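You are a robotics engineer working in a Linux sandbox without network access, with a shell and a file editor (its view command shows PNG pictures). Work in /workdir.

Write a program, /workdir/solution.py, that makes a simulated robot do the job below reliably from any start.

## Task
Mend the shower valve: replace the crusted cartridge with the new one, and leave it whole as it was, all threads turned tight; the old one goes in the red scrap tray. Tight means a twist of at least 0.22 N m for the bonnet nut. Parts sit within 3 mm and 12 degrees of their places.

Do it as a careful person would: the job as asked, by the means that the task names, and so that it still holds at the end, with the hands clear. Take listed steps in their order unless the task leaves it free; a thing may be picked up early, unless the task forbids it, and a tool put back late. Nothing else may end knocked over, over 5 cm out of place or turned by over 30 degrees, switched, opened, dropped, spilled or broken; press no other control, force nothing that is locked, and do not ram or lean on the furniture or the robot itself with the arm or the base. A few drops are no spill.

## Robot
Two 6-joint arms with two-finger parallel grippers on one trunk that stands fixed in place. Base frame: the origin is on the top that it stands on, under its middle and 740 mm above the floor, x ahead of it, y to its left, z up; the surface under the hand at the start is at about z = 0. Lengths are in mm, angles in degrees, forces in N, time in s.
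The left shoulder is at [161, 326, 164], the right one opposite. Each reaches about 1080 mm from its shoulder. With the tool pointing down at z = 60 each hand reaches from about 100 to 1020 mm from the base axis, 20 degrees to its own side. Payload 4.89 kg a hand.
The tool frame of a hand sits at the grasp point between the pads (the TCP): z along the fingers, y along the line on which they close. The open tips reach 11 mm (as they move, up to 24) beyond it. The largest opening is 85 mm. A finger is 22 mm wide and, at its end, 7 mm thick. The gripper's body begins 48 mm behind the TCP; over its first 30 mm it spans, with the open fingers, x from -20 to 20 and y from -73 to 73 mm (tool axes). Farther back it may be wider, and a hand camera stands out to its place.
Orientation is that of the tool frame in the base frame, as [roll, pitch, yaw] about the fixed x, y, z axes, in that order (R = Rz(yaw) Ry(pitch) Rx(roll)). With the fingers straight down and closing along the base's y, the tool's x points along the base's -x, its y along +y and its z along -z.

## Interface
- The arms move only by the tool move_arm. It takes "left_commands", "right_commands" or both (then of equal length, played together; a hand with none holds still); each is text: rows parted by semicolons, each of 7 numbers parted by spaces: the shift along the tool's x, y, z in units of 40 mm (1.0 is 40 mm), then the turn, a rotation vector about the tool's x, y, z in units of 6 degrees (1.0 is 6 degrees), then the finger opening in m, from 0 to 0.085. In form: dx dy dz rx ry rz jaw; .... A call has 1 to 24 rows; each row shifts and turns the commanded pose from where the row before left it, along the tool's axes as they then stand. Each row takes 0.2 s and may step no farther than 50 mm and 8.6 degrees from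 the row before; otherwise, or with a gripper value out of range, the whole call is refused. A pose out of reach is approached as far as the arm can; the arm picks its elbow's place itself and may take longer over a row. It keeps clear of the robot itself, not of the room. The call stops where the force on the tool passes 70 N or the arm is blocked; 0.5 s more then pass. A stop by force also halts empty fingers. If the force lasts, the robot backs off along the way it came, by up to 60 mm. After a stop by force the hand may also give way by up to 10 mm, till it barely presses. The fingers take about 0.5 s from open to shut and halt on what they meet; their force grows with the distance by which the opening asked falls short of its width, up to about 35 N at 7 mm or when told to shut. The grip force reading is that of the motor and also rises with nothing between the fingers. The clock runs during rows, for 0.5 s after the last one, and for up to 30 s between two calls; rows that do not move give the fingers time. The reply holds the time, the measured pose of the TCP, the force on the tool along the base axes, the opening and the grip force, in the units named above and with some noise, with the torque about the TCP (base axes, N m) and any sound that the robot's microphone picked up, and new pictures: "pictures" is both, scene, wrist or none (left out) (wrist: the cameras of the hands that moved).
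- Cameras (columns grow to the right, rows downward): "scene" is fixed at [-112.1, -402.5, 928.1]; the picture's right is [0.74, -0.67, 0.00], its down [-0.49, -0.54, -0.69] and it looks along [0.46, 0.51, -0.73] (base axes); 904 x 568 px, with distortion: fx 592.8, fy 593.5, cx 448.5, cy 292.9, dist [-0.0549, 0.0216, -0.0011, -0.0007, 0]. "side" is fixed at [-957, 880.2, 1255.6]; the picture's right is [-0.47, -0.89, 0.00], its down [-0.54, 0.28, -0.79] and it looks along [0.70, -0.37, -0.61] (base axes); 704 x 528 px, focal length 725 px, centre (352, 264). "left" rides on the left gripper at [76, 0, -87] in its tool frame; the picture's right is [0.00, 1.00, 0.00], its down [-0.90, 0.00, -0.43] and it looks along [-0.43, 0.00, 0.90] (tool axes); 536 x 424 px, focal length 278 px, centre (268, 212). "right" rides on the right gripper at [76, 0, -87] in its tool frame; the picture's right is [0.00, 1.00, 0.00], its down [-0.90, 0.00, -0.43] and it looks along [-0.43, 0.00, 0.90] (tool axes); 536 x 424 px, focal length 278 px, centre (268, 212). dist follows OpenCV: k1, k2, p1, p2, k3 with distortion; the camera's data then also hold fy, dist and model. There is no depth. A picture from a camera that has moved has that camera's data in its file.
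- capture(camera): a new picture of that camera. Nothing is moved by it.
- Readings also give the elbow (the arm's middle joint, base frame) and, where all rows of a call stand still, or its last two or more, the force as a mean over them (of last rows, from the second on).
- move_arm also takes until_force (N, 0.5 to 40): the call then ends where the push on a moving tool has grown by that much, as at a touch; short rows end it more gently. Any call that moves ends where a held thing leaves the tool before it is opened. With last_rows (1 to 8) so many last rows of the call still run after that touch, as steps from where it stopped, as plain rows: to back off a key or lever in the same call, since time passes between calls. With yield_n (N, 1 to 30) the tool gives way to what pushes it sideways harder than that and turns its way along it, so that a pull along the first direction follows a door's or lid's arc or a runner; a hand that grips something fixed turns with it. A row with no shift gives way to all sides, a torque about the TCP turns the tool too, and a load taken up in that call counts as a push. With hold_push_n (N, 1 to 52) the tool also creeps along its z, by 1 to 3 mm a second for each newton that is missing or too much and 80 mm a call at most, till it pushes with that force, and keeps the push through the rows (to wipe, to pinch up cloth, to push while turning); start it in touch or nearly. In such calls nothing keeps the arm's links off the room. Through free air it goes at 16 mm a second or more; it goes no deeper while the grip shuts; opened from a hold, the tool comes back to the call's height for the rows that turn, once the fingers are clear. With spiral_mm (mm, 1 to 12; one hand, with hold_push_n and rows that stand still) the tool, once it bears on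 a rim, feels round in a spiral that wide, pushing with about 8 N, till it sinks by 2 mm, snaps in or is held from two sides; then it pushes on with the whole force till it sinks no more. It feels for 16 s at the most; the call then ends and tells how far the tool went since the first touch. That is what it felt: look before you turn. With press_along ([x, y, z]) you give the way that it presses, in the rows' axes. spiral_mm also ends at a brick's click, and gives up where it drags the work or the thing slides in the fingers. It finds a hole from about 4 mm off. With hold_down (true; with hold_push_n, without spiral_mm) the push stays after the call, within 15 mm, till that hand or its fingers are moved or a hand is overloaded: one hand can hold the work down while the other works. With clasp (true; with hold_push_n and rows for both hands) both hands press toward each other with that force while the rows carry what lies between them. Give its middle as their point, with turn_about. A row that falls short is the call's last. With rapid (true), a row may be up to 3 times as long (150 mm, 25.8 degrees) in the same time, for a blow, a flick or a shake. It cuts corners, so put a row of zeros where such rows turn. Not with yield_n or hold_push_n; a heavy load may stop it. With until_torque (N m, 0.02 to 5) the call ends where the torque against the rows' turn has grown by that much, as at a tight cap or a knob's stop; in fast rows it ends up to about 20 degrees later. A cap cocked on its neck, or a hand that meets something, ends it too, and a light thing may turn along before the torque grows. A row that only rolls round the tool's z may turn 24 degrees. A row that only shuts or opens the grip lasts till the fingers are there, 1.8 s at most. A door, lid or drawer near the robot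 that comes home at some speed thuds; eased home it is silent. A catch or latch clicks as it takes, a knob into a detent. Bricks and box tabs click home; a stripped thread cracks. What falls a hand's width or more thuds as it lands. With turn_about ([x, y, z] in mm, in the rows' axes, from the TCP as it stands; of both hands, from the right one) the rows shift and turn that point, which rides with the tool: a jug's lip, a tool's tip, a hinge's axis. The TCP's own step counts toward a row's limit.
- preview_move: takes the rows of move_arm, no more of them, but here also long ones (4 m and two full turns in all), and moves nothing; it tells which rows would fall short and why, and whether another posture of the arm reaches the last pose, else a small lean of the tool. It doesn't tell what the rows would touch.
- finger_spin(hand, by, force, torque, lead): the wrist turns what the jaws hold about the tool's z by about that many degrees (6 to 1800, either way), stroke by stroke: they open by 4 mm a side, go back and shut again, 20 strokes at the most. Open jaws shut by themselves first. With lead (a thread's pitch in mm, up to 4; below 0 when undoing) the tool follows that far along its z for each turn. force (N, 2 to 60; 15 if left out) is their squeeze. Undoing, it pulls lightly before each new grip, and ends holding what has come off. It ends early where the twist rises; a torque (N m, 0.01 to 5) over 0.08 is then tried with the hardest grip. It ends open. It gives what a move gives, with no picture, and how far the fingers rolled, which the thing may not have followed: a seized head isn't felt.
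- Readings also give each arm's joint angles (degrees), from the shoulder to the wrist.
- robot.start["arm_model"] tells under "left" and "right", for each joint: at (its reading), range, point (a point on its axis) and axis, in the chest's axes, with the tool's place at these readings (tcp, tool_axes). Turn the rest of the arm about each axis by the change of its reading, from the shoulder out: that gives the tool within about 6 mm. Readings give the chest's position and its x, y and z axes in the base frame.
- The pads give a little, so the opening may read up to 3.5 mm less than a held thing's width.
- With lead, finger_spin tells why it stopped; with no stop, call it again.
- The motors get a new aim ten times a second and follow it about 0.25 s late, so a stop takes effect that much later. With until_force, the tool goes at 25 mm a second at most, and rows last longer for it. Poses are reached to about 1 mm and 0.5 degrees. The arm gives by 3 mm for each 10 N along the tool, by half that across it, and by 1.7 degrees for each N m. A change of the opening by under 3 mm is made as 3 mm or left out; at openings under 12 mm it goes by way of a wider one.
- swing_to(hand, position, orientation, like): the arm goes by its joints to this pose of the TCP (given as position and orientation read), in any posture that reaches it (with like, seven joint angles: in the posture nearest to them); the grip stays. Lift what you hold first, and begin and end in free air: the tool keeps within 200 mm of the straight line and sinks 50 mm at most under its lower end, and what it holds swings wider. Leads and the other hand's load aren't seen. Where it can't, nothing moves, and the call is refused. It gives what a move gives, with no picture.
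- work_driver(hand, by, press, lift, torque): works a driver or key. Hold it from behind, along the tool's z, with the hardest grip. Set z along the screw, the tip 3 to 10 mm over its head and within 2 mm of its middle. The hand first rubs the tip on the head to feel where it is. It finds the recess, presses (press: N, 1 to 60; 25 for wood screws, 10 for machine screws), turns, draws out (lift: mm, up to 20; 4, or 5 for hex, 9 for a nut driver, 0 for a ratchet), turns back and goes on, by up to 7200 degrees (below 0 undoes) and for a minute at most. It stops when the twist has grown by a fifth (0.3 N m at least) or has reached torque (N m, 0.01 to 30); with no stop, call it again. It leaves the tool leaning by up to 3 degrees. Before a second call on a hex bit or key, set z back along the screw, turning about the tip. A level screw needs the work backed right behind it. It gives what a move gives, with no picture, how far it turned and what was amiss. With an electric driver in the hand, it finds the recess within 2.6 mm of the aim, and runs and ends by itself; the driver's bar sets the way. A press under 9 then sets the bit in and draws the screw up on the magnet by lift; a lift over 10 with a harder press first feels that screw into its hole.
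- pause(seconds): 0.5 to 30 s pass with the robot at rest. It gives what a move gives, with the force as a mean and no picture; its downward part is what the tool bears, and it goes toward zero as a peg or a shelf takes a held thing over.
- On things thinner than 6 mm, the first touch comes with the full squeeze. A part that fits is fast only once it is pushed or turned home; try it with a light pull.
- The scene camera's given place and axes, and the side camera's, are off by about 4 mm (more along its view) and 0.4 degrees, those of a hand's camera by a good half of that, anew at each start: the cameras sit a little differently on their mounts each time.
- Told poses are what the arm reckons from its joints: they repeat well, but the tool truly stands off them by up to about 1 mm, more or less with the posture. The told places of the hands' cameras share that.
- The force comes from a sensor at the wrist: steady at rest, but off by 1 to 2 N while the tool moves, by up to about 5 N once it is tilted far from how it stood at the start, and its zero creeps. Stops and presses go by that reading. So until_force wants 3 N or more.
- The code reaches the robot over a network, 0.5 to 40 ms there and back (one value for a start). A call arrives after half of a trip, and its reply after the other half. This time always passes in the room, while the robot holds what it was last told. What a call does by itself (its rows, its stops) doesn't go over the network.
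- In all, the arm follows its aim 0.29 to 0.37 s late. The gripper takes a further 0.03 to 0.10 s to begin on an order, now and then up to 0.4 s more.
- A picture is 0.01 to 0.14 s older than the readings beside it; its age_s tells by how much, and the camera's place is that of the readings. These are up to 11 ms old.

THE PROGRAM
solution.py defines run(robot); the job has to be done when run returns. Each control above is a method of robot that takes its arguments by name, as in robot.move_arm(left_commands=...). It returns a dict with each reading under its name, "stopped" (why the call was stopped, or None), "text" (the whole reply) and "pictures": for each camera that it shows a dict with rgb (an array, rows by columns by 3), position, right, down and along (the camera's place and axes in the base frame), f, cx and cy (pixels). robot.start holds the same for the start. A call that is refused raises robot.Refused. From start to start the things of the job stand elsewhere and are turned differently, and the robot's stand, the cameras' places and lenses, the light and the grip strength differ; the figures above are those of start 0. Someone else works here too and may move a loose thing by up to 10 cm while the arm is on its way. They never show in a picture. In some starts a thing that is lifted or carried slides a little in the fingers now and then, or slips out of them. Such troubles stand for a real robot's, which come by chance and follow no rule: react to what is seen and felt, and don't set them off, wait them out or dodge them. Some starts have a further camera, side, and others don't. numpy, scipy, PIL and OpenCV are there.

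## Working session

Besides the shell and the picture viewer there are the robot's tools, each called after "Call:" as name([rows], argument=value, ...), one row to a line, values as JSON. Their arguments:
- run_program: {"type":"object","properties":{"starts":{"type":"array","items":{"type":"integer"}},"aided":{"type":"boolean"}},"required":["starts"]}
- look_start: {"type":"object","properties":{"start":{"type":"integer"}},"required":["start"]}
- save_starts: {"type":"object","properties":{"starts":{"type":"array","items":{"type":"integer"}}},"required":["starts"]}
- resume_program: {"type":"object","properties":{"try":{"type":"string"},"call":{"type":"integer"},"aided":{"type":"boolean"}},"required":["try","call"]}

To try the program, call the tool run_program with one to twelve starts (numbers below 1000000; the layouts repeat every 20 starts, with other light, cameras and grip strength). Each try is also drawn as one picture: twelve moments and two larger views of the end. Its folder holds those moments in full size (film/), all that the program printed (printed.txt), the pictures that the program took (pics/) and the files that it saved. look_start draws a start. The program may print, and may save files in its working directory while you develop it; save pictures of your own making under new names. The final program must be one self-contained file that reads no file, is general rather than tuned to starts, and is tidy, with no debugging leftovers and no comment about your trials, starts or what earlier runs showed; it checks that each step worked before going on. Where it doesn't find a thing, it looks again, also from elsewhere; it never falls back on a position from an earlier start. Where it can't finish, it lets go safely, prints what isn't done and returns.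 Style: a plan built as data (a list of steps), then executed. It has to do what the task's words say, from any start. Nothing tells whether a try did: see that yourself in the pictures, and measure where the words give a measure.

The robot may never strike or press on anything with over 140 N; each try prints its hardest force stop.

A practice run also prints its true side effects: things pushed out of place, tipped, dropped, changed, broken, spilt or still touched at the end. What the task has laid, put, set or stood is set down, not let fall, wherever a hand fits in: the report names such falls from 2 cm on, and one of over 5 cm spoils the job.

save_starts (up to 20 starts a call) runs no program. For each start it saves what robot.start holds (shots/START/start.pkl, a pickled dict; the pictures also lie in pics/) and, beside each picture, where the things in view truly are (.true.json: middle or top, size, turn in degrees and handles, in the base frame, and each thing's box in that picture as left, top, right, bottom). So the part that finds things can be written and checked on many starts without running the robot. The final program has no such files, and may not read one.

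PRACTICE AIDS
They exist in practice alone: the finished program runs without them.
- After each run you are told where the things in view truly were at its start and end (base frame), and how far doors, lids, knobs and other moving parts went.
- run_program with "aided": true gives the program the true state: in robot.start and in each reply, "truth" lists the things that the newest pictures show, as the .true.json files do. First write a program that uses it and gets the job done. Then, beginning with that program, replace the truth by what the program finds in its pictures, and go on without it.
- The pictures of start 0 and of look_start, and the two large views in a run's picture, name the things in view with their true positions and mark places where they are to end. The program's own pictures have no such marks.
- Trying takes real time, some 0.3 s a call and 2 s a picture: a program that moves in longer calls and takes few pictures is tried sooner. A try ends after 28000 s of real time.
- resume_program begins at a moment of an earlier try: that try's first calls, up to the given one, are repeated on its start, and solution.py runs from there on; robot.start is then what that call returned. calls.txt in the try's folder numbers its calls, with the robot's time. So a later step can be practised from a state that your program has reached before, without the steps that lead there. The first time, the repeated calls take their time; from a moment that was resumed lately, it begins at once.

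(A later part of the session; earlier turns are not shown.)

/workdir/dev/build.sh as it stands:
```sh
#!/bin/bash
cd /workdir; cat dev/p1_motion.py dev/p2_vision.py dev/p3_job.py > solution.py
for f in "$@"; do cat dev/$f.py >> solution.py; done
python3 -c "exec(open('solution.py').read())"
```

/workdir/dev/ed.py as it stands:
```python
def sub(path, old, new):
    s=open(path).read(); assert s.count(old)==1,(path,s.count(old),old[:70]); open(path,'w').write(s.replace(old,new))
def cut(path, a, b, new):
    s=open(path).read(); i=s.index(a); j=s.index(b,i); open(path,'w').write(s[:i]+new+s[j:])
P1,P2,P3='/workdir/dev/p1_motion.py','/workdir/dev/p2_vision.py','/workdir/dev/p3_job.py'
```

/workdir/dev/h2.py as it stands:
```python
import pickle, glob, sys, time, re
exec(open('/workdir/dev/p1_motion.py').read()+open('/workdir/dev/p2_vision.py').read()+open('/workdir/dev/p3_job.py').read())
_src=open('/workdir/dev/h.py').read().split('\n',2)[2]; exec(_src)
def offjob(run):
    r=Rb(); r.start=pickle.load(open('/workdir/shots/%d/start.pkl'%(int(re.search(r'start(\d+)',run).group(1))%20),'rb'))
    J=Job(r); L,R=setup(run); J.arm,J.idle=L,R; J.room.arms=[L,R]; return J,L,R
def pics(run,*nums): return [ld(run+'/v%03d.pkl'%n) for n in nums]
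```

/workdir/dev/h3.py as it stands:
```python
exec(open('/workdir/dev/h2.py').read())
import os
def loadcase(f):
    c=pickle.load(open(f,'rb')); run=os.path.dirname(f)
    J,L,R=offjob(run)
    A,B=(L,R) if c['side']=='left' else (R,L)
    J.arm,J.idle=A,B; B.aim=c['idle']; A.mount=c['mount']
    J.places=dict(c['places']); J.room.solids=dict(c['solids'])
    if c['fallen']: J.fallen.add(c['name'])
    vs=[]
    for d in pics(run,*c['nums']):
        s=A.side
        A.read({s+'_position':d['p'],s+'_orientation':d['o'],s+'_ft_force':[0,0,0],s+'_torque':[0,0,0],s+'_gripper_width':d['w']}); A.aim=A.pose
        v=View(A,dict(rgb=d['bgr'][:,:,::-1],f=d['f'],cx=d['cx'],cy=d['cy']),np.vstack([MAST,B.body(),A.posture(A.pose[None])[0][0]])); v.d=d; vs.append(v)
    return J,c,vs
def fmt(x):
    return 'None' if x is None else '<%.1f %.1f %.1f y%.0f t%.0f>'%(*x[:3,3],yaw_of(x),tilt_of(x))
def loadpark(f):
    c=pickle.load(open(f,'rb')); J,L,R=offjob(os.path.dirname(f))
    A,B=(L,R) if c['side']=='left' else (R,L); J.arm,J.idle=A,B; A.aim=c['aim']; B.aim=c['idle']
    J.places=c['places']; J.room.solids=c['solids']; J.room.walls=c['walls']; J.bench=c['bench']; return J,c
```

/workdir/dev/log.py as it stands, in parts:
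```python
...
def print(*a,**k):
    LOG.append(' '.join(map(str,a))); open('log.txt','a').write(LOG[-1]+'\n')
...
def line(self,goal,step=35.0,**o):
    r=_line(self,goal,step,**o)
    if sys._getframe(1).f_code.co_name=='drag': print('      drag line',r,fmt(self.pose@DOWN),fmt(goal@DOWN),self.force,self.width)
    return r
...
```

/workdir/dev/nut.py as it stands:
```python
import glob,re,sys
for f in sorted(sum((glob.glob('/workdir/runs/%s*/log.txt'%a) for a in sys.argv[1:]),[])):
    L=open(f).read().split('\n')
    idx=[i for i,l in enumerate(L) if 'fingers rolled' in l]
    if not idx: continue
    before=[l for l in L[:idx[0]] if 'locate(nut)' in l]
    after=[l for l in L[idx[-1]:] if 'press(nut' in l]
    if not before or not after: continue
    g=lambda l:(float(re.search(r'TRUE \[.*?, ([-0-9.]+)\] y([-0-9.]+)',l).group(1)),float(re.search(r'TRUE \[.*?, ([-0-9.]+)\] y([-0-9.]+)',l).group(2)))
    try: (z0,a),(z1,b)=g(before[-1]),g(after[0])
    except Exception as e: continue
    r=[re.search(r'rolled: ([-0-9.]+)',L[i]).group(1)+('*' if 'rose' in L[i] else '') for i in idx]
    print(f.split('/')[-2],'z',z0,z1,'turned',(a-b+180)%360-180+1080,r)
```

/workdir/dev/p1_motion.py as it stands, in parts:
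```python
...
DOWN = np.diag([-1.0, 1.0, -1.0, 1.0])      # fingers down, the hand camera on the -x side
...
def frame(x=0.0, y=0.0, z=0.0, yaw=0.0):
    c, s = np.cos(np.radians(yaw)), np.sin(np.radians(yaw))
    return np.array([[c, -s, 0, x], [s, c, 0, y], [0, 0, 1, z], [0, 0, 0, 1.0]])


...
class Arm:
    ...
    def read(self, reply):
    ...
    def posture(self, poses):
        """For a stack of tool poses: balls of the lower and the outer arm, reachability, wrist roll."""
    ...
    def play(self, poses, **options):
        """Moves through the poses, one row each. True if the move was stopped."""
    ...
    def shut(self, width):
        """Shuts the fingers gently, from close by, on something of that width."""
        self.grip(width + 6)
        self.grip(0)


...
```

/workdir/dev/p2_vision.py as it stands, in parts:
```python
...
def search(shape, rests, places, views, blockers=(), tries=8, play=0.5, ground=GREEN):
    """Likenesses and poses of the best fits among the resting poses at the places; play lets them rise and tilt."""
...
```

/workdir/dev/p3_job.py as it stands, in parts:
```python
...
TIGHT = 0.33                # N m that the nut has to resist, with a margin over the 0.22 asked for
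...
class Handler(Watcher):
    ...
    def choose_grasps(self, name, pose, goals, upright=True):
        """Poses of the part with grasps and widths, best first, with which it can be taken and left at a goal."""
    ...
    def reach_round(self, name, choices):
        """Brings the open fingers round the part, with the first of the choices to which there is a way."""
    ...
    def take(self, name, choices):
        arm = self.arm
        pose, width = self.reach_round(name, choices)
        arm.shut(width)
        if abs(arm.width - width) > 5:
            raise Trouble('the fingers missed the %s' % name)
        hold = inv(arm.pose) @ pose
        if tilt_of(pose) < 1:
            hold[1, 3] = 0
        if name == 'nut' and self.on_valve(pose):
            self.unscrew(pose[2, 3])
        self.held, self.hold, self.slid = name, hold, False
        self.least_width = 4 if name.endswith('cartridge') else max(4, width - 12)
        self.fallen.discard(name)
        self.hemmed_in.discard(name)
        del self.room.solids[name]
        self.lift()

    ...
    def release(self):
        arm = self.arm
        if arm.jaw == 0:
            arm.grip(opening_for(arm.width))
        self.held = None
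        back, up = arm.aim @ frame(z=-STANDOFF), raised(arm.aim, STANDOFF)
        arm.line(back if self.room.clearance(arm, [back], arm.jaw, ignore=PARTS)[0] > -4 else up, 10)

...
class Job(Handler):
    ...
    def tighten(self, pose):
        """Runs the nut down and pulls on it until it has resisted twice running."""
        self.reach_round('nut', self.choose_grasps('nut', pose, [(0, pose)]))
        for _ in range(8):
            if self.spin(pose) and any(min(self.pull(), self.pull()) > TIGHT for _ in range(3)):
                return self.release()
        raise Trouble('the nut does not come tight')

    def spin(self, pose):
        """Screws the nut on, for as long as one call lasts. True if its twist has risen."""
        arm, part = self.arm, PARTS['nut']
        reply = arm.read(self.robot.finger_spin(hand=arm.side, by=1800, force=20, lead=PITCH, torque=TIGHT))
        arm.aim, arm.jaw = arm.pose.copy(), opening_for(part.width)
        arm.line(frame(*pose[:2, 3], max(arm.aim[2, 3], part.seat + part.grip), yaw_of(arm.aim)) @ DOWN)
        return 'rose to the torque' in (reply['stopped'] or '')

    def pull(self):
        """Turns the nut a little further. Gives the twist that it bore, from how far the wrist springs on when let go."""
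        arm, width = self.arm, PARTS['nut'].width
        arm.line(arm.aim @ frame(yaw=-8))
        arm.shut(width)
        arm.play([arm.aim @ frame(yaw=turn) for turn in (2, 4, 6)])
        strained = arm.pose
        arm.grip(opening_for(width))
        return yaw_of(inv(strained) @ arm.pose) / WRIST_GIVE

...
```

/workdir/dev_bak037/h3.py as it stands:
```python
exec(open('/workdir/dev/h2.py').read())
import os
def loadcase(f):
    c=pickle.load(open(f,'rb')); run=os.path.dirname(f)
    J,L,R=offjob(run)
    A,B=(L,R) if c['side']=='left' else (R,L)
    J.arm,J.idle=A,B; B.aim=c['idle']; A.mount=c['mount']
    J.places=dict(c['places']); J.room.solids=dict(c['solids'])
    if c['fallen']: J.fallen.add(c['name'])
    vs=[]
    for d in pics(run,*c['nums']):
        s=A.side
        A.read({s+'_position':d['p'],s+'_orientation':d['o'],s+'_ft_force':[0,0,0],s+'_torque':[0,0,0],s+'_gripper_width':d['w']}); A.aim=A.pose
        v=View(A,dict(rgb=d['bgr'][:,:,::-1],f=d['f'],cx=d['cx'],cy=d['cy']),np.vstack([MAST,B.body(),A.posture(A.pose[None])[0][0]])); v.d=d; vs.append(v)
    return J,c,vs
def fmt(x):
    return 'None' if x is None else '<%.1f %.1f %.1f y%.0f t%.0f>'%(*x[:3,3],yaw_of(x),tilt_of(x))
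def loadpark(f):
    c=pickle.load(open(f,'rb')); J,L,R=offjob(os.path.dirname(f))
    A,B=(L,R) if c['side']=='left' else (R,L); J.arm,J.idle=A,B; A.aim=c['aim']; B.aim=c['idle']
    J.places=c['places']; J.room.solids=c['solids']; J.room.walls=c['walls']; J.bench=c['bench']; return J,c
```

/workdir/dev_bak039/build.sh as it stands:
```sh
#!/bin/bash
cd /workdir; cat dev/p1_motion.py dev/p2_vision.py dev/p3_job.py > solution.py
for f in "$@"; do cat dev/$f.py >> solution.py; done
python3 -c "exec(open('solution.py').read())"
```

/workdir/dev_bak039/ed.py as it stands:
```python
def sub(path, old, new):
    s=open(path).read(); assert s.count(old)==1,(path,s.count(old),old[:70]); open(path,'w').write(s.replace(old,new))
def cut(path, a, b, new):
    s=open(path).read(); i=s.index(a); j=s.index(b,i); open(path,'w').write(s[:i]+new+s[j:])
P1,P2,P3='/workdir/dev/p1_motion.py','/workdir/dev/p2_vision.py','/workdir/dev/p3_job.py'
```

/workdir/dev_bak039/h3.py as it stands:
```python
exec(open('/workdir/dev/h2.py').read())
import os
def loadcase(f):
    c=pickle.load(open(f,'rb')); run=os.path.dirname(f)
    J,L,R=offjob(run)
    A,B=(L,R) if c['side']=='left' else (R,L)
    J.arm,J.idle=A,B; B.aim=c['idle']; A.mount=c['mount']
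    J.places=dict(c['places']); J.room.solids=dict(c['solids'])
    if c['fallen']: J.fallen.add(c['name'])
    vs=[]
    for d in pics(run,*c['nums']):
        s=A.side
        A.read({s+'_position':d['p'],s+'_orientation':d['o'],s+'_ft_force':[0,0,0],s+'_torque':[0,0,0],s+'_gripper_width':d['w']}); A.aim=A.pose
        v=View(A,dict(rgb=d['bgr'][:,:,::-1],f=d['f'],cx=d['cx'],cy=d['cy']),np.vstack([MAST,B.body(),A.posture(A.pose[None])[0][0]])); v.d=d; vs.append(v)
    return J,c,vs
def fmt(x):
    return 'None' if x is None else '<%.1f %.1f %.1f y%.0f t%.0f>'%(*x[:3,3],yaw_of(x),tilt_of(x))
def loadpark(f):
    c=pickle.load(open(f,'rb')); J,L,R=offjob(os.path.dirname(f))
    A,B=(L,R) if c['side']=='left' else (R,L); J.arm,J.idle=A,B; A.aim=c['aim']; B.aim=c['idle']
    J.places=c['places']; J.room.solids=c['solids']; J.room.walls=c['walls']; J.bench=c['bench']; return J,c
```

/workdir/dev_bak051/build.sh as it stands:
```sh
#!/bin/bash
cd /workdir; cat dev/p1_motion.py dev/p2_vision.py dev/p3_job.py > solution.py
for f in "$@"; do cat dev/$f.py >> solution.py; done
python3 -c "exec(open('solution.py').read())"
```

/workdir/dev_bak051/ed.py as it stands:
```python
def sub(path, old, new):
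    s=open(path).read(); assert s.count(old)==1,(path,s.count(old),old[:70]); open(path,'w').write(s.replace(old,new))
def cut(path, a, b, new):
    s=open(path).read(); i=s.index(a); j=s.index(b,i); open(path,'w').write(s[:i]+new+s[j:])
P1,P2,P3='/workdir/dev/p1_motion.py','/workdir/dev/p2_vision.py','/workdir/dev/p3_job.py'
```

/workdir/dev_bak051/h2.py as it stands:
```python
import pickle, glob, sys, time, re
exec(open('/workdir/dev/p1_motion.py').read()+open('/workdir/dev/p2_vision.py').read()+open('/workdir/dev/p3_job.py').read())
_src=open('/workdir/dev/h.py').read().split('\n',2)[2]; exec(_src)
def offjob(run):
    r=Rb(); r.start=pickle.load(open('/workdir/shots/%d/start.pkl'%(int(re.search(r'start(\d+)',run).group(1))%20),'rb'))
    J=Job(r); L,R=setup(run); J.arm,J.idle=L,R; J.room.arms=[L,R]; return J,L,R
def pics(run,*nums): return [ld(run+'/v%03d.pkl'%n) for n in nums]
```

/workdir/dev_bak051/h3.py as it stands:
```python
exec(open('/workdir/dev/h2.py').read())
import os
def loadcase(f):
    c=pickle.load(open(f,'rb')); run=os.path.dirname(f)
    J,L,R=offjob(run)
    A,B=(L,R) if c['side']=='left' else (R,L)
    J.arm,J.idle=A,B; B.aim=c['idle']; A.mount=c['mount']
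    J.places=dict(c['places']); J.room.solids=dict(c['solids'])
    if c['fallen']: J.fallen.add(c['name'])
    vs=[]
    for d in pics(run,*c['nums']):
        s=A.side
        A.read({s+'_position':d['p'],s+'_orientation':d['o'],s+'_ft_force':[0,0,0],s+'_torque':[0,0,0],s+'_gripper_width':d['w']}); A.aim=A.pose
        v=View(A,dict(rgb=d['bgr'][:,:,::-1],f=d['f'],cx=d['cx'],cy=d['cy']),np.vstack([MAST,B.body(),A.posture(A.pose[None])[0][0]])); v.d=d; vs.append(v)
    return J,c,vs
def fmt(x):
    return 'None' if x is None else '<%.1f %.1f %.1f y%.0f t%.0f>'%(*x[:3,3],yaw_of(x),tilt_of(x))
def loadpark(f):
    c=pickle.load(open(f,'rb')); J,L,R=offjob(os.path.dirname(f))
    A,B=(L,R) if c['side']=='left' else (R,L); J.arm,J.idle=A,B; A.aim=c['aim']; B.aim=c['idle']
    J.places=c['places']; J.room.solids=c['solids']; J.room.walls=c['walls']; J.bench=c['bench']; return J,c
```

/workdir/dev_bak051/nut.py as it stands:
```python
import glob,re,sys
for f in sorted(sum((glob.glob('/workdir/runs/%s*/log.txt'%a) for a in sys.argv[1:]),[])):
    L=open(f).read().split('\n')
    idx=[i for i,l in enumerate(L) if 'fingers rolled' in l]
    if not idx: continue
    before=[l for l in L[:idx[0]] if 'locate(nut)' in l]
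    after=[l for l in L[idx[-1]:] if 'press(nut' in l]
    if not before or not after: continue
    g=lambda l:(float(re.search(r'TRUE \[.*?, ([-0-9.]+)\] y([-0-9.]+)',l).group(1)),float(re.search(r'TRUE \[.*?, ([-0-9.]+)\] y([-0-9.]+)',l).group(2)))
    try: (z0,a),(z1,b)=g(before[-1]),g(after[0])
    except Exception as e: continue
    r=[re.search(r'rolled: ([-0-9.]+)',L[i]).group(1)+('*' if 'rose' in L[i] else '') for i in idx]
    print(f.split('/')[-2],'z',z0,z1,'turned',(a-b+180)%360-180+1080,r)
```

Call:
run_program(starts=[300,309,313,314,206,210], aided=true)

```text
start 300: the program ran to its end; ended at 825 s after 499 calls; force stops 0; side effects: none; picture: runs/058_start300/film.png
truly, at the start (base frame, mm): new cartridge middle [189.0, -6.0, 41.0], turned -137.0 degrees; lever handle middle [182.0, 190.0, 113.0], turned -90.0 degrees; trim sleeve middle [210.0, 190.0, 72.0], turned -90.0 degrees; red scrap tray top [240.0, 428.0, 4.0], turned -74.0 degrees; scrap tray middle [240.0, 428.0, 15.0], turned -74.0 degrees; green coil middle [410.0, 730.0, 14.0], turned -173.0 degrees; leaflet middle [508.0, 85.0, 133.0], turned -76.0 degrees
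truly, at the end (base frame, mm): new cartridge middle [208.0, 190.0, 77.0], turned -91.0 degrees; lever handle middle [182.0, 190.0, 114.0], turned -90.0 degrees; trim sleeve middle [210.0, 190.0, 72.0], turned -90.0 degrees; crusted cartridge middle [286.0, 412.0, 45.0], turned -14.0 degrees; red scrap tray top [240.0, 428.0, 4.0], turned -74.0 degrees; leaflet middle [508.0, 85.0, 133.0], turned -76.0 degrees; scrap tray middle [240.0, 428.0, 15.0], turned -74.0 degrees
the valve is mended | calls 499 time 825.1 cpu 56 | troubles 1

start 309: the program ran to its end; ended at 792 s after 471 calls; force stops 0; side effects: none; picture: runs/058_start309/film.png
truly, at the start (base frame, mm): new cartridge middle [157.0, -318.0, 41.0], turned -45.0 degrees; lever handle middle [282.0, -110.0, 113.0], turned -90.0 degrees; trim sleeve middle [310.0, -110.0, 72.0], turned -90.0 degrees; red scrap tray top [202.0, 170.0, 4.0], turned -78.0 degrees; leaflet middle [554.0, -196.0, 133.0], turned -100.0 degrees
truly, at the end (base frame, mm): new cartridge middle [309.0, -110.0, 77.0], turned -90.0 degrees; lever handle middle [282.0, -110.0, 114.0], turned -90.0 degrees; trim sleeve middle [310.0, -110.0, 72.0], turned -90.0 degrees; crusted cartridge middle [201.0, 169.0, 45.0], turned -48.0 degrees; red scrap tray top [202.0, 170.0, 4.0], turned -78.0 degrees; leaflet middle [554.0, -196.0, 133.0], turned -100.0 degrees
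the valve is mended | calls 471 time 791.9 cpu 48 | troubles 0

start 313: the program ran to its end; ended at 765 s after 434 calls; force stops 0; side effects: none; picture: runs/058_start313/film.png
truly, at the start (base frame, mm): new cartridge middle [124.0, 131.0, 41.0], turned 43.0 degrees; lever handle middle [282.0, 190.0, 113.0], turned -90.0 degrees; trim sleeve middle [310.0, 190.0, 72.0], turned -90.0 degrees; red scrap tray top [430.0, 485.0, 4.0], turned -78.0 degrees; scrap tray middle [430.0, 485.0, 15.0], turned -78.0 degrees; leaflet middle [580.0, 141.0, 133.0], turned -71.0 degrees; green coil middle [510.0, 730.0, 14.0], turned -173.0 degrees
truly, at the end (base frame, mm): new cartridge middle [309.0, 190.0, 77.0], turned -89.0 degrees; lever handle middle [282.0, 190.0, 114.0], turned -90.0 degrees; trim sleeve middle [310.0, 190.0, 72.0], turned -90.0 degrees; crusted cartridge middle [431.0, 487.0, 45.0], turned -48.0 degrees; red scrap tray top [430.0, 485.0, 4.0], turned -78.0 degrees; leaflet middle [580.0, 141.0, 133.0], turned -71.0 degrees
the valve is mended | calls 434 time 765.0 cpu 45 | troubles 0

start 314: the program ran to its end; ended at 786 s after 459 calls; force stops 0; side effects: none; picture: runs/058_start314/film.png
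truly, at the start (base frame, mm): new cartridge middle [242.0, -241.0, 41.0], turned -26.0 degrees; lever handle middle [232.0, -60.0, 113.0], turned -90.0 degrees; trim sleeve middle [260.0, -60.0, 72.0], turned -90.0 degrees; red scrap tray top [218.0, 235.0, 4.0], turned -118.0 degrees; leaflet middle [541.0, -41.0, 133.0], turned -86.0 degrees
truly, at the end (base frame, mm): new cartridge middle [258.0, -60.0, 77.0], turned -90.0 degrees; lever handle middle [232.0, -60.0, 114.0], turned -91.0 degrees; trim sleeve middle [260.0, -60.0, 72.0], turned -90.0 degrees; crusted cartridge middle [220.0, 235.0, 45.0], turned 92.0 degrees; red scrap tray top [218.0, 235.0, 4.0], turned -118.0 degrees; leaflet middle [541.0, -41.0, 133.0], turned -86.0 degrees
the valve is mended | calls 459 time 786.2 cpu 47 | troubles 0

start 206: the program ran to its end; ended at 829 s after 483 calls; force stops 0; side effects: none; picture: runs/058_start206/film.png
truly, at the start (base frame, mm): new cartridge middle [213.0, -90.0, 41.0], turned -89.0 degrees; lever handle middle [282.0, 90.0, 113.0], turned -90.0 degrees; trim sleeve middle [310.0, 90.0, 72.0], turned -90.0 degrees; red scrap tray top [227.0, 349.0, 4.0], turned -114.0 degrees; leaflet middle [616.0, 54.0, 133.0], turned -99.0 degrees; green coil middle [510.0, 630.0, 14.0], turned -173.0 degrees
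truly, at the end (base frame, mm): new cartridge middle [309.0, 90.0, 77.0], turned -90.0 degrees; lever handle middle [282.0, 90.0, 114.0], turned -90.0 degrees; trim sleeve middle [310.0, 90.0, 72.0], turned -94.0 degrees; crusted cartridge middle [266.0, 333.0, 45.0], turned 66.0 degrees; red scrap tray top [227.0, 349.0, 4.0], turned -114.0 degrees; leaflet middle [616.0, 54.0, 133.0], turned -99.0 degrees
the valve is mended | calls 483 time 829.4 cpu 47 | troubles 0

start 210: the program ran to its end; ended at 815 s after 470 calls; force stops 0; side effects: none; picture: runs/058_start210/film.png
truly, at the start (base frame, mm): new cartridge middle [286.0, -90.0, 41.0], turned 103.0 degrees; lever handle middle [232.0, 140.0, 113.0], turned -90.0 degrees; trim sleeve middle [260.0, 140.0, 72.0], turned -90.0 degrees; red scrap tray top [315.0, 432.0, 4.0], turned -113.0 degrees; leaflet middle [545.0, 50.0, 133.0], turned -81.0 degrees; scrap tray middle [315.0, 432.0, 15.0], turned -113.0 degrees; green coil middle [460.0, 680.0, 14.0], turned -173.0 degrees
truly, at the end (base frame, mm): new cartridge middle [259.0, 140.0, 77.0], turned -90.0 degrees; lever handle middle [232.0, 140.0, 114.0], turned -91.0 degrees; trim sleeve middle [260.0, 140.0, 72.0], turned -90.0 degrees; crusted cartridge middle [314.0, 432.0, 45.0], turned -83.0 degrees; red scrap tray top [315.0, 432.0, 4.0], turned -113.0 degrees; leaflet middle [545.0, 50.0, 133.0], turned -81.0 degrees
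the valve is mended | calls 470 time 815.1 cpu 47 | troubles 1
```

```bash
cd /workdir && python3 dev/nut.py 058; for d in runs/058*; do echo $d; grep "pull()\|trouble\|passed its" $d/log.txt | cut -c1-150; done
```

```text
058_start206 z 76.0 71.0 turned 1103.0 ['940.0', '129.0*', '0.0*', '0.0*']
058_start210 z 76.0 71.0 turned 1098.0 ['1080.0', '8.0*']
058_start300 z 76.0 71.0 turned 1106.0 ['1080.0', '11.0*']
058_start309 z 76.0 71.0 turned 1107.0 ['890.0', '207.0*']
058_start313 z 76.0 71.0 turned 1098.0 ['890.0', '205.0*']
058_start314 z 76.0 71.0 turned 1105.0 ['980.0', '103.0*']
runs/058_start206
    pull() -> 0.06  [c336 v76 0.0s] grip 71.5
    pull() -> 0.06  [c341 v76 0.0s] grip 70.8
    pull() -> -0.00  [c346 v76 0.0s] grip 71.3
    pull() -> 0.29  [c351 v76 0.0s] grip 71.5
    pull() -> 0.53  [c356 v76 0.0s] grip 70.8
    pull() -> 0.29  [c361 v76 0.0s] grip 71.3
    pull() -> -0.12  [c368 v76 0.0s] grip 71.3
    pull() -> 0.06  [c373 v76 0.0s] grip 71.5
    pull() -> 0.18  [c378 v76 0.0s] grip 70.8
    pull() -> 0.59  [c383 v76 0.0s] grip 71.3
    pull() -> 0.12  [c388 v76 0.0s] grip 71.3
    pull() -> 0.59  [c393 v76 0.0s] grip 71.3
    pull() -> 0.65  [c400 v76 0.0s] grip 71.3
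    pull() -> 0.41  [c405 v76 0.0s] grip 71.3
runs/058_start210
    pull() -> 0.94  [c374 v75 0.0s] grip 71.2
    pull() -> 0.65  [c379 v75 0.0s] grip 70.8
  trouble: stopped in row 1 (left hand): the held thing left the tool; the commanded pose is now the measured one
runs/058_start300
  trouble: the nut is no longer where it was
    pull() -> 0.29  [c406 v81 0.0s] grip 71.1
    pull() -> 0.41  [c411 v81 0.0s] grip 71.7
    pull() -> 0.41  [c416 v81 0.0s] grip 70.7
    pull() -> 0.41  [c421 v81 0.0s] grip 71.1
runs/058_start309
    pull() -> 0.06  [c368 v75 0.0s] grip 70.8
    pull() -> -0.00  [c373 v75 0.0s] grip 71.2
    pull() -> 0.29  [c378 v75 0.0s] grip 70.8
    pull() -> 0.65  [c383 v75 0.0s] grip 71.2
    pull() -> 0.35  [c388 v75 0.0s] grip 71.2
    pull() -> 0.65  [c393 v75 0.0s] grip 71.2
runs/058_start313
    pull() -> 0.00  [c331 v75 0.0s] grip 71.3
    pull() -> 0.29  [c336 v75 0.0s] grip 71.6
    pull() -> 0.29  [c341 v75 0.0s] grip 71.0
    pull() -> 0.65  [c346 v75 0.0s] grip 71.3
    pull() -> 0.65  [c351 v75 0.0s] grip 71.3
    pull() -> 0.65  [c356 v75 0.0s] grip 71.3
runs/058_start314
    pull() -> 0.00  [c356 v75 0.0s] grip 71.0
    pull() -> 0.18  [c361 v75 0.0s] grip 71.7
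    pull() -> 0.29  [c366 v75 0.0s] grip 70.7
    pull() -> 0.35  [c371 v75 0.0s] grip 71.0
    pull() -> 0.65  [c376 v75 0.0s] grip 71.0
    pull() -> 0.59  [c381 v75 0.0s] grip 71.0
```

```bash
cd /workdir && cat > /tmp/r.py <<'EOF'
exec(open('/workdir/dev/h3.py').read())
import re,glob
J,L,R=offjob('/workdir/runs/058_start206')
out=[]
for f in sorted(glob.glob('/workdir/runs/0[45]*/log.txt')):
    side=R
    for l in open(f):
        if 'change_arms' in l: side=L if side is R else R
        m=re.search(r'spin\(.*\) -> (\w+).*<([-0-9.]+) ([-0-9.]+) ([-0-9.]+) y([-0-9]+)',l)
        if m:
            x,y,z,a=map(float,m.groups()[1:]); out.append((round(float(side.posture((frame(x,y,z,a)@DOWN)[None])[3][0])),m.group(1),side.side))
print(sorted(o[0] for o in out if o[1]=='True')); print(sorted(o[0] for o in out if o[1]=='False'))
a=frame(300,0,80,0)@DOWN; print(L.posture(np.array([a,a@frame(yaw=10)]))[3])
EOF
python3 /tmp/r.py
```

```text
[-49, -46, -40, -35, -33, -33, -32, -31, -30, -29, -28, -28, -28, -28, -28, -27, -27, -26, -24, -24, -24, -21, -18, -17, -17, -16, -15, -12, -9, -8, -8, -8, -7, -4, -4, -4, -4, -4, -2, -2, -1, -1, -1, -1, -1, 0, 0, 0, 1, 2, 3, 3, 3, 4, 5, 5, 6, 6, 7, 7, 8, 8, 9, 9, 11, 11, 13, 17, 17, 24, 28, 28, 29, 32, 33, 33, 35, 36, 37, 39, 40, 40, 45, 46, 46, 48, 54, 54, 57, 57, 59, 60, 60, 60, 62, 62, 65, 68, 69, 71, 71, 75, 75, 83, 84, 84, 84, 85, 85, 85, 85, 86, 86, 86, 87, 88, 88, 89, 89, 90, 90, 90, 92, 92, 92, 92, 93, 93, 93, 93, 93, 93, 97, 97, 105, 106, 106, 106, 106, 106, 107, 107, 107, 109, 111, 111, 112, 113]
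[-46, -33, 14, 26, 26, 28, 30, 30, 32, 42, 46, 64, 90, 91, 147, 148, 148, 148, 148, 148, 148, 148, 148, 148, 148, 148, 149, 149, 149, 150, 151, 151, 151, 151, 151, 151, 152, 152, 152, 152, 152, 153, 153, 153, 156, 156, 156, 156, 156, 156, 156, 156, 156]
[-44.17 -34.17]
```

```bash
cd /workdir && cat > /tmp/e4.py <<'EOF'
exec(open('/workdir/dev/ed.py').read())
sub(P3,'''        """Runs the nut down and pulls on it until it has resisted twice running."""
        self.reach_round('nut', self.choose_grasps('nut', pose, [(0, pose)]))
        for _ in range(8):
            if self.spin(pose) and any(min(self.pull(), self.pull()) > TIGHT for _ in range(3)):
                return self.release()
''','''        """Runs the nut down and pulls on it until it has resisted twice."""
        self.reach_round('nut', self.choose_grasps('nut', pose, [(0, pose)]))
        resisted = 0
        for _ in range(8):
            for _ in range(6 if self.spin(pose) else 0):
                resisted += self.pull() > TIGHT
                if resisted == 2:
                    return self.release()
''')
sub(P3,'''        arm.line(arm.aim @ frame(yaw=-8))
        arm.shut(width)
        arm.play([arm.aim @ frame(yaw=turn) for turn in (2, 4, 6)])''','''        arm.shut(width)
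        arm.play([arm.aim @ frame(yaw=turn) for turn in (2, 4, 6, 8)])''')
EOF
python3 /tmp/e4.py && dev/build.sh spy log; rm -rf runs/02* runs/030* runs/034* runs/036*; du -sh runs
```

```text
5.7G	runs
```

Call:
run_program(starts=[300,206,313,321,322,324,327,328,331,330], aided=true)

```text
start 300: the program ran to its end; ended at 762 s after 455 calls; force stops 0; side effects: none; picture: runs/059_start300/film.png
truly, at the start (base frame, mm): new cartridge middle [189.0, -6.0, 41.0], turned -137.0 degrees; lever handle middle [182.0, 190.0, 113.0], turned -90.0 degrees; trim sleeve middle [210.0, 190.0, 72.0], turned -90.0 degrees; red scrap tray top [240.0, 428.0, 4.0], turned -74.0 degrees; scrap tray middle [240.0, 428.0, 15.0], turned -74.0 degrees; green coil middle [410.0, 730.0, 14.0], turned -173.0 degrees; leaflet middle [508.0, 85.0, 133.0], turned -76.0 degrees
truly, at the end (base frame, mm): new cartridge middle [208.0, 191.0, 77.0], turned -90.0 degrees; lever handle middle [182.0, 190.0, 114.0], turned -90.0 degrees; trim sleeve middle [210.0, 190.0, 72.0], turned -90.0 degrees; crusted cartridge middle [285.0, 415.0, 45.0], turned -128.0 degrees; red scrap tray top [240.0, 428.0, 4.0], turned -74.0 degrees; leaflet middle [508.0, 85.0, 133.0], turned -76.0 degrees; scrap tray middle [240.0, 428.0, 15.0], turned -74.0 degrees
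the valve is mended | calls 455 time 761.8 cpu 51 | troubles 0

start 206: the program ran to its end; ended at 785 s after 533 calls; force stops 0; side effects: none; picture: runs/059_start206/film.png
truly, at the start (base frame, mm): new cartridge middle [213.0, -90.0, 41.0], turned -89.0 degrees; lever handle middle [282.0, 90.0, 113.0], turned -90.0 degrees; trim sleeve middle [310.0, 90.0, 72.0], turned -90.0 degrees; red scrap tray top [227.0, 349.0, 4.0], turned -114.0 degrees; leaflet middle [616.0, 54.0, 133.0], turned -99.0 degrees; green coil middle [510.0, 630.0, 14.0], turned -173.0 degrees
truly, at the end (base frame, mm): new cartridge middle [309.0, 90.0, 77.0], turned -90.0 degrees; lever handle middle [282.0, 89.0, 114.0], turned -90.0 degrees; trim sleeve middle [310.0, 90.0, 72.0], turned -92.0 degrees; crusted cartridge middle [275.0, 356.0, 45.0], turned 77.0 degrees; red scrap tray top [227.0, 349.0, 4.0], turned -114.0 degrees; leaflet middle [616.0, 54.0, 133.0], turned -99.0 degrees
the valve is mended | calls 533 time 784.8 cpu 48 | troubles 1

start 313: the program ran to its end; ended at 815 s after 476 calls; force stops 0; side effects: none; picture: runs/059_start313/film.png
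truly, at the start (base frame, mm): new cartridge middle [124.0, 131.0, 41.0], turned 43.0 degrees; lever handle middle [282.0, 190.0, 113.0], turned -90.0 degrees; trim sleeve middle [310.0, 190.0, 72.0], turned -90.0 degrees; red scrap tray top [430.0, 485.0, 4.0], turned -78.0 degrees; scrap tray middle [430.0, 485.0, 15.0], turned -78.0 degrees; leaflet middle [580.0, 141.0, 133.0], turned -71.0 degrees; green coil middle [510.0, 730.0, 14.0], turned -173.0 degrees
truly, at the end (base frame, mm): new cartridge middle [308.0, 189.0, 77.0], turned -89.0 degrees; lever handle middle [282.0, 190.0, 114.0], turned -90.0 degrees; trim sleeve middle [310.0, 190.0, 72.0], turned -90.0 degrees; crusted cartridge middle [430.0, 486.0, 45.0], turned -168.0 degrees; red scrap tray top [430.0, 485.0, 4.0], turned -78.0 degrees; leaflet middle [580.0, 141.0, 133.0], turned -71.0 degrees
the valve is mended | calls 476 time 814.8 cpu 39 | troubles 0

start 321: the program ran to its end; ended at 693 s after 417 calls; force stops 0; side effects: none; picture: runs/059_start321/film.png
truly, at the start (base frame, mm): new cartridge middle [259.0, -267.0, 41.0], turned 6.0 degrees; lever handle middle [282.0, -10.0, 113.0], turned -90.0 degrees; trim sleeve middle [310.0, -10.0, 72.0], turned -90.0 degrees; red scrap tray top [263.0, 282.0, 4.0], turned -117.0 degrees; leaflet middle [555.0, 126.0, 133.0], turned -80.0 degrees; scrap tray middle [263.0, 282.0, 15.0], turned -117.0 degrees; green coil middle [510.0, 530.0, 14.0], turned -173.0 degrees
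truly, at the end (base frame, mm): lever handle middle [282.0, -10.0, 114.0], turned -90.0 degrees; trim sleeve middle [310.0, -10.0, 72.0], turned -89.0 degrees; crusted cartridge middle [260.0, 283.0, 45.0], turned -87.0 degrees; red scrap tray top [263.0, 282.0, 4.0], turned -117.0 degrees; leaflet middle [555.0, 126.0, 133.0], turned -80.0 degrees
the valve is mended | calls 417 time 693.5 cpu 39 | troubles 0

start 322: the program ran to its end; ended at 813 s after 467 calls; force stops 0; side effects: none; picture: runs/059_start322/film.png
truly, at the start (base frame, mm): new cartridge middle [171.0, -232.0, 41.0], turned -34.0 degrees; lever handle middle [282.0, -10.0, 113.0], turned -90.0 degrees; trim sleeve middle [310.0, -10.0, 72.0], turned -90.0 degrees; red scrap tray top [409.0, 221.0, 4.0], turned -107.0 degrees; scrap tray middle [409.0, 221.0, 15.0], turned -107.0 degrees; leaflet middle [597.0, -103.0, 133.0], turned -98.0 degrees; green coil middle [510.0, 530.0, 14.0], turned -173.0 degrees
truly, at the end (base frame, mm): new cartridge middle [309.0, -10.0, 77.0], turned -90.0 degrees; lever handle middle [282.0, -10.0, 114.0], turned -90.0 degrees; trim sleeve middle [310.0, -10.0, 72.0], turned -86.0 degrees; crusted cartridge middle [409.0, 221.0, 45.0], turned -94.0 degrees; red scrap tray top [409.0, 221.0, 4.0], turned -107.0 degrees; leaflet middle [597.0, -103.0, 133.0], turned -98.0 degrees; scrap tray middle [409.0, 221.0, 15.0], turned -107.0 degrees
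the valve is mended | calls 467 time 813.3 cpu 58 | troubles 3

start 324: the program ran to its end; ended at 821 s after 463 calls; force stops 0; side effects: none; picture: runs/059_start324/film.png
truly, at the start (base frame, mm): new cartridge middle [324.0, -23.0, 41.0], turned 62.0 degrees; lever handle middle [282.0, 190.0, 113.0], turned -90.0 degrees; trim sleeve middle [310.0, 190.0, 72.0], turned -90.0 degrees; red scrap tray top [329.0, 474.0, 4.0], turned -103.0 degrees; scrap tray middle [329.0, 474.0, 15.0], turned -103.0 degrees; leaflet middle [525.0, 131.0, 133.0], turned -101.0 degrees; green coil middle [510.0, 730.0, 14.0], turned -173.0 degrees
truly, at the end (base frame, mm): new cartridge middle [309.0, 190.0, 77.0], turned -91.0 degrees; lever handle middle [282.0, 191.0, 114.0], turned -90.0 degrees; trim sleeve middle [310.0, 190.0, 72.0], turned -90.0 degrees; crusted cartridge middle [329.0, 472.0, 45.0], turned -73.0 degrees; red scrap tray top [329.0, 474.0, 4.0], turned -103.0 degrees; leaflet middle [525.0, 131.0, 133.0], turned -101.0 degrees
the valve is mended | calls 463 time 821.2 cpu 53 | troubles 1

start 327: the program ran to its end; ended at 772 s after 456 calls; force stops 0; side effects: none; picture: runs/059_start327/film.png
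truly, at the start (base frame, mm): new cartridge middle [184.0, -290.0, 41.0], turned -1.0 degrees; lever handle middle [282.0, -10.0, 113.0], turned -90.0 degrees; trim sleeve middle [310.0, -10.0, 72.0], turned -90.0 degrees; red scrap tray top [279.0, 267.0, 4.0], turned -110.0 degrees; leaflet middle [569.0, 38.0, 133.0], turned -82.0 degrees
truly, at the end (base frame, mm): new cartridge middle [309.0, -10.0, 77.0], turned -89.0 degrees; lever handle middle [282.0, -10.0, 114.0], turned -90.0 degrees; trim sleeve middle [310.0, -10.0, 72.0], turned -90.0 degrees; crusted cartridge middle [278.0, 269.0, 45.0], turned -140.0 degrees; red scrap tray top [279.0, 267.0, 4.0], turned -110.0 degrees; leaflet middle [569.0, 38.0, 133.0], turned -82.0 degrees
the valve is mended | calls 456 time 772.5 cpu 39 | troubles 0

start 328: the program ran to its end; ended at 739 s after 436 calls; force stops 0; side effects: none; picture: runs/059_start328/film.png
truly, at the start (base frame, mm): new cartridge middle [280.0, -104.0, 41.0], turned -131.0 degrees; lever handle middle [282.0, 140.0, 113.0], turned -90.0 degrees; trim sleeve middle [310.0, 140.0, 72.0], turned -90.0 degrees; red scrap tray top [254.0, 418.0, 4.0], turned -98.0 degrees; leaflet middle [586.0, 234.0, 133.0], turned -106.0 degrees; green coil middle [510.0, 680.0, 14.0], turned -173.0 degrees; scrap tray middle [254.0, 418.0, 15.0], turned -98.0 degrees
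truly, at the end (base frame, mm): new cartridge middle [308.0, 140.0, 77.0], turned -90.0 degrees; lever handle middle [281.0, 140.0, 114.0], turned -90.0 degrees; trim sleeve middle [310.0, 140.0, 72.0], turned -90.0 degrees; crusted cartridge middle [296.0, 412.0, 45.0], turned 82.0 degrees; red scrap tray top [254.0, 418.0, 4.0], turned -98.0 degrees; leaflet middle [586.0, 234.0, 133.0], turned -106.0 degrees
the valve is mended | calls 436 time 739.5 cpu 47 | troubles 0

start 331: the program ran to its end; ended at 696 s after 411 calls; force stops 0; side effects: none; picture: runs/059_start331/film.png
truly, at the start (base frame, mm): new cartridge middle [317.0, -188.0, 41.0], turned 99.0 degrees; lever handle middle [282.0, 40.0, 113.0], turned -90.0 degrees; trim sleeve middle [310.0, 40.0, 72.0], turned -90.0 degrees; red scrap tray top [258.0, 350.0, 4.0], turned -122.0 degrees; leaflet middle [561.0, -44.0, 133.0], turned -108.0 degrees; green coil middle [510.0, 581.0, 14.0], turned -173.0 degrees
truly, at the end (base frame, mm): new cartridge middle [309.0, 40.0, 77.0], turned -89.0 degrees; lever handle middle [282.0, 40.0, 114.0], turned -90.0 degrees; trim sleeve middle [310.0, 40.0, 72.0], turned -90.0 degrees; crusted cartridge middle [277.0, 340.0, 45.0], turned 88.0 degrees; red scrap tray top [258.0, 350.0, 4.0], turned -122.0 degrees; leaflet middle [561.0, -44.0, 133.0], turned -108.0 degrees
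the valve is mended | calls 411 time 696.5 cpu 39 | troubles 0

start 330: the program ran to its end; ended at 1368 s after 770 calls; force stops 0; side effects: none; picture: runs/059_start330/film.png
truly, at the start (base frame, mm): new cartridge middle [286.0, -90.0, 41.0], turned 103.0 degrees; lever handle middle [232.0, 140.0, 113.0], turned -90.0 degrees; trim sleeve middle [260.0, 140.0, 72.0], turned -90.0 degrees; red scrap tray top [315.0, 432.0, 4.0], turned -113.0 degrees; leaflet middle [545.0, 50.0, 133.0], turned -81.0 degrees; green coil middle [460.0, 680.0, 14.0], turned -173.0 degrees; scrap tray middle [315.0, 432.0, 15.0], turned -113.0 degrees
truly, at the end (base frame, mm): new cartridge middle [258.0, 140.0, 77.0], turned -91.0 degrees; lever handle middle [231.0, 140.0, 114.0], turned -91.0 degrees; trim sleeve middle [260.0, 140.0, 72.0], turned 123.0 degrees; crusted cartridge middle [313.0, 434.0, 45.0], turned -135.0 degrees; red scrap tray top [315.0, 432.0, 4.0], turned -113.0 degrees; leaflet middle [545.0, 50.0, 133.0], turned -81.0 degrees
the valve is mended | calls 770 time 1367.7 cpu 153 | troubles 7
```

```bash
cd /workdir && python3 dev/nut.py 059; for d in runs/059*; do echo $d $(grep "pull()" $d/log.txt | awk '{print $3}'); grep "trouble\|passed its\|sound" $d/log.txt | cut -c1-150; done
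```

```text
059_start206 z 76.0 71.0 turned 1103.0 ['1060.0', '29.0*']
059_start300 z 76.0 71.0 turned 1106.0 ['1020.0', '61.0*']
059_start313 z 76.0 71.0 turned 1100.0 ['1070.0', '18.0*']
059_start321 z 76.0 71.0 turned 1102.0 ['1084.0*']
059_start322 z 76.0 71.0 turned 1105.0 ['1040.0', '37.0*']
059_start324 z 76.0 71.0 turned 1099.0 ['1070.0', '37.0*']
059_start327 z 76.0 71.0 turned 1102.0 ['920.0', '130.0*']
059_start328 z 76.0 71.0 turned 1103.0 ['1020.0', '67.0*']
059_start330 z 76.0 71.0 turned 1100.0 ['900.0', '187.0*']
059_start331 z 76.0 71.0 turned 1101.0 ['1081.0*']
runs/059_start206 0.00 0.06 0.94 0.59
  trouble: the sleeve has slid in the fingers
runs/059_start300 0.06 0.12 1.41 0.94
runs/059_start313 0.59 -0.00 1.00
runs/059_start321 0.06 0.88 0.65
runs/059_start322 1.29 0.88
  trouble: stopped in row 12 (left hand): the held thing left the tool; the commanded pose is now the measured one
  trouble: stopped in row 9 (left hand): the held thing left the tool; the commanded pose is now the measured one
  trouble: the sleeve has slid in the fingers
runs/059_start324 0.65 0.29 0.35
  trouble: the nut is no longer where it was
runs/059_start327 0.76 0.29 0.35
runs/059_start328 0.12 1.24 0.94
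runs/059_start330 0.12 0.29 0.65 0.18 0.88
  trouble: stopped in row 18 (left hand): the held thing left the tool; the commanded pose is now the measured one
  trouble: the new cartridge has slid in the fingers
  trouble: the new cartridge has slid in the fingers
  trouble: stopped in row 17 (left hand): the held thing left the tool; the commanded pose is now the measured one
  trouble: stopped in row 10 (left hand): the held thing left the tool; the commanded pose is now the measured one
  trouble: stopped in row 8 (left hand): the held thing left the tool; the commanded pose is now the measured one
  trouble: stopped in row 9 (left hand): the held thing left the tool; the commanded pose is now the measured one
runs/059_start331 0.88 0.88
```

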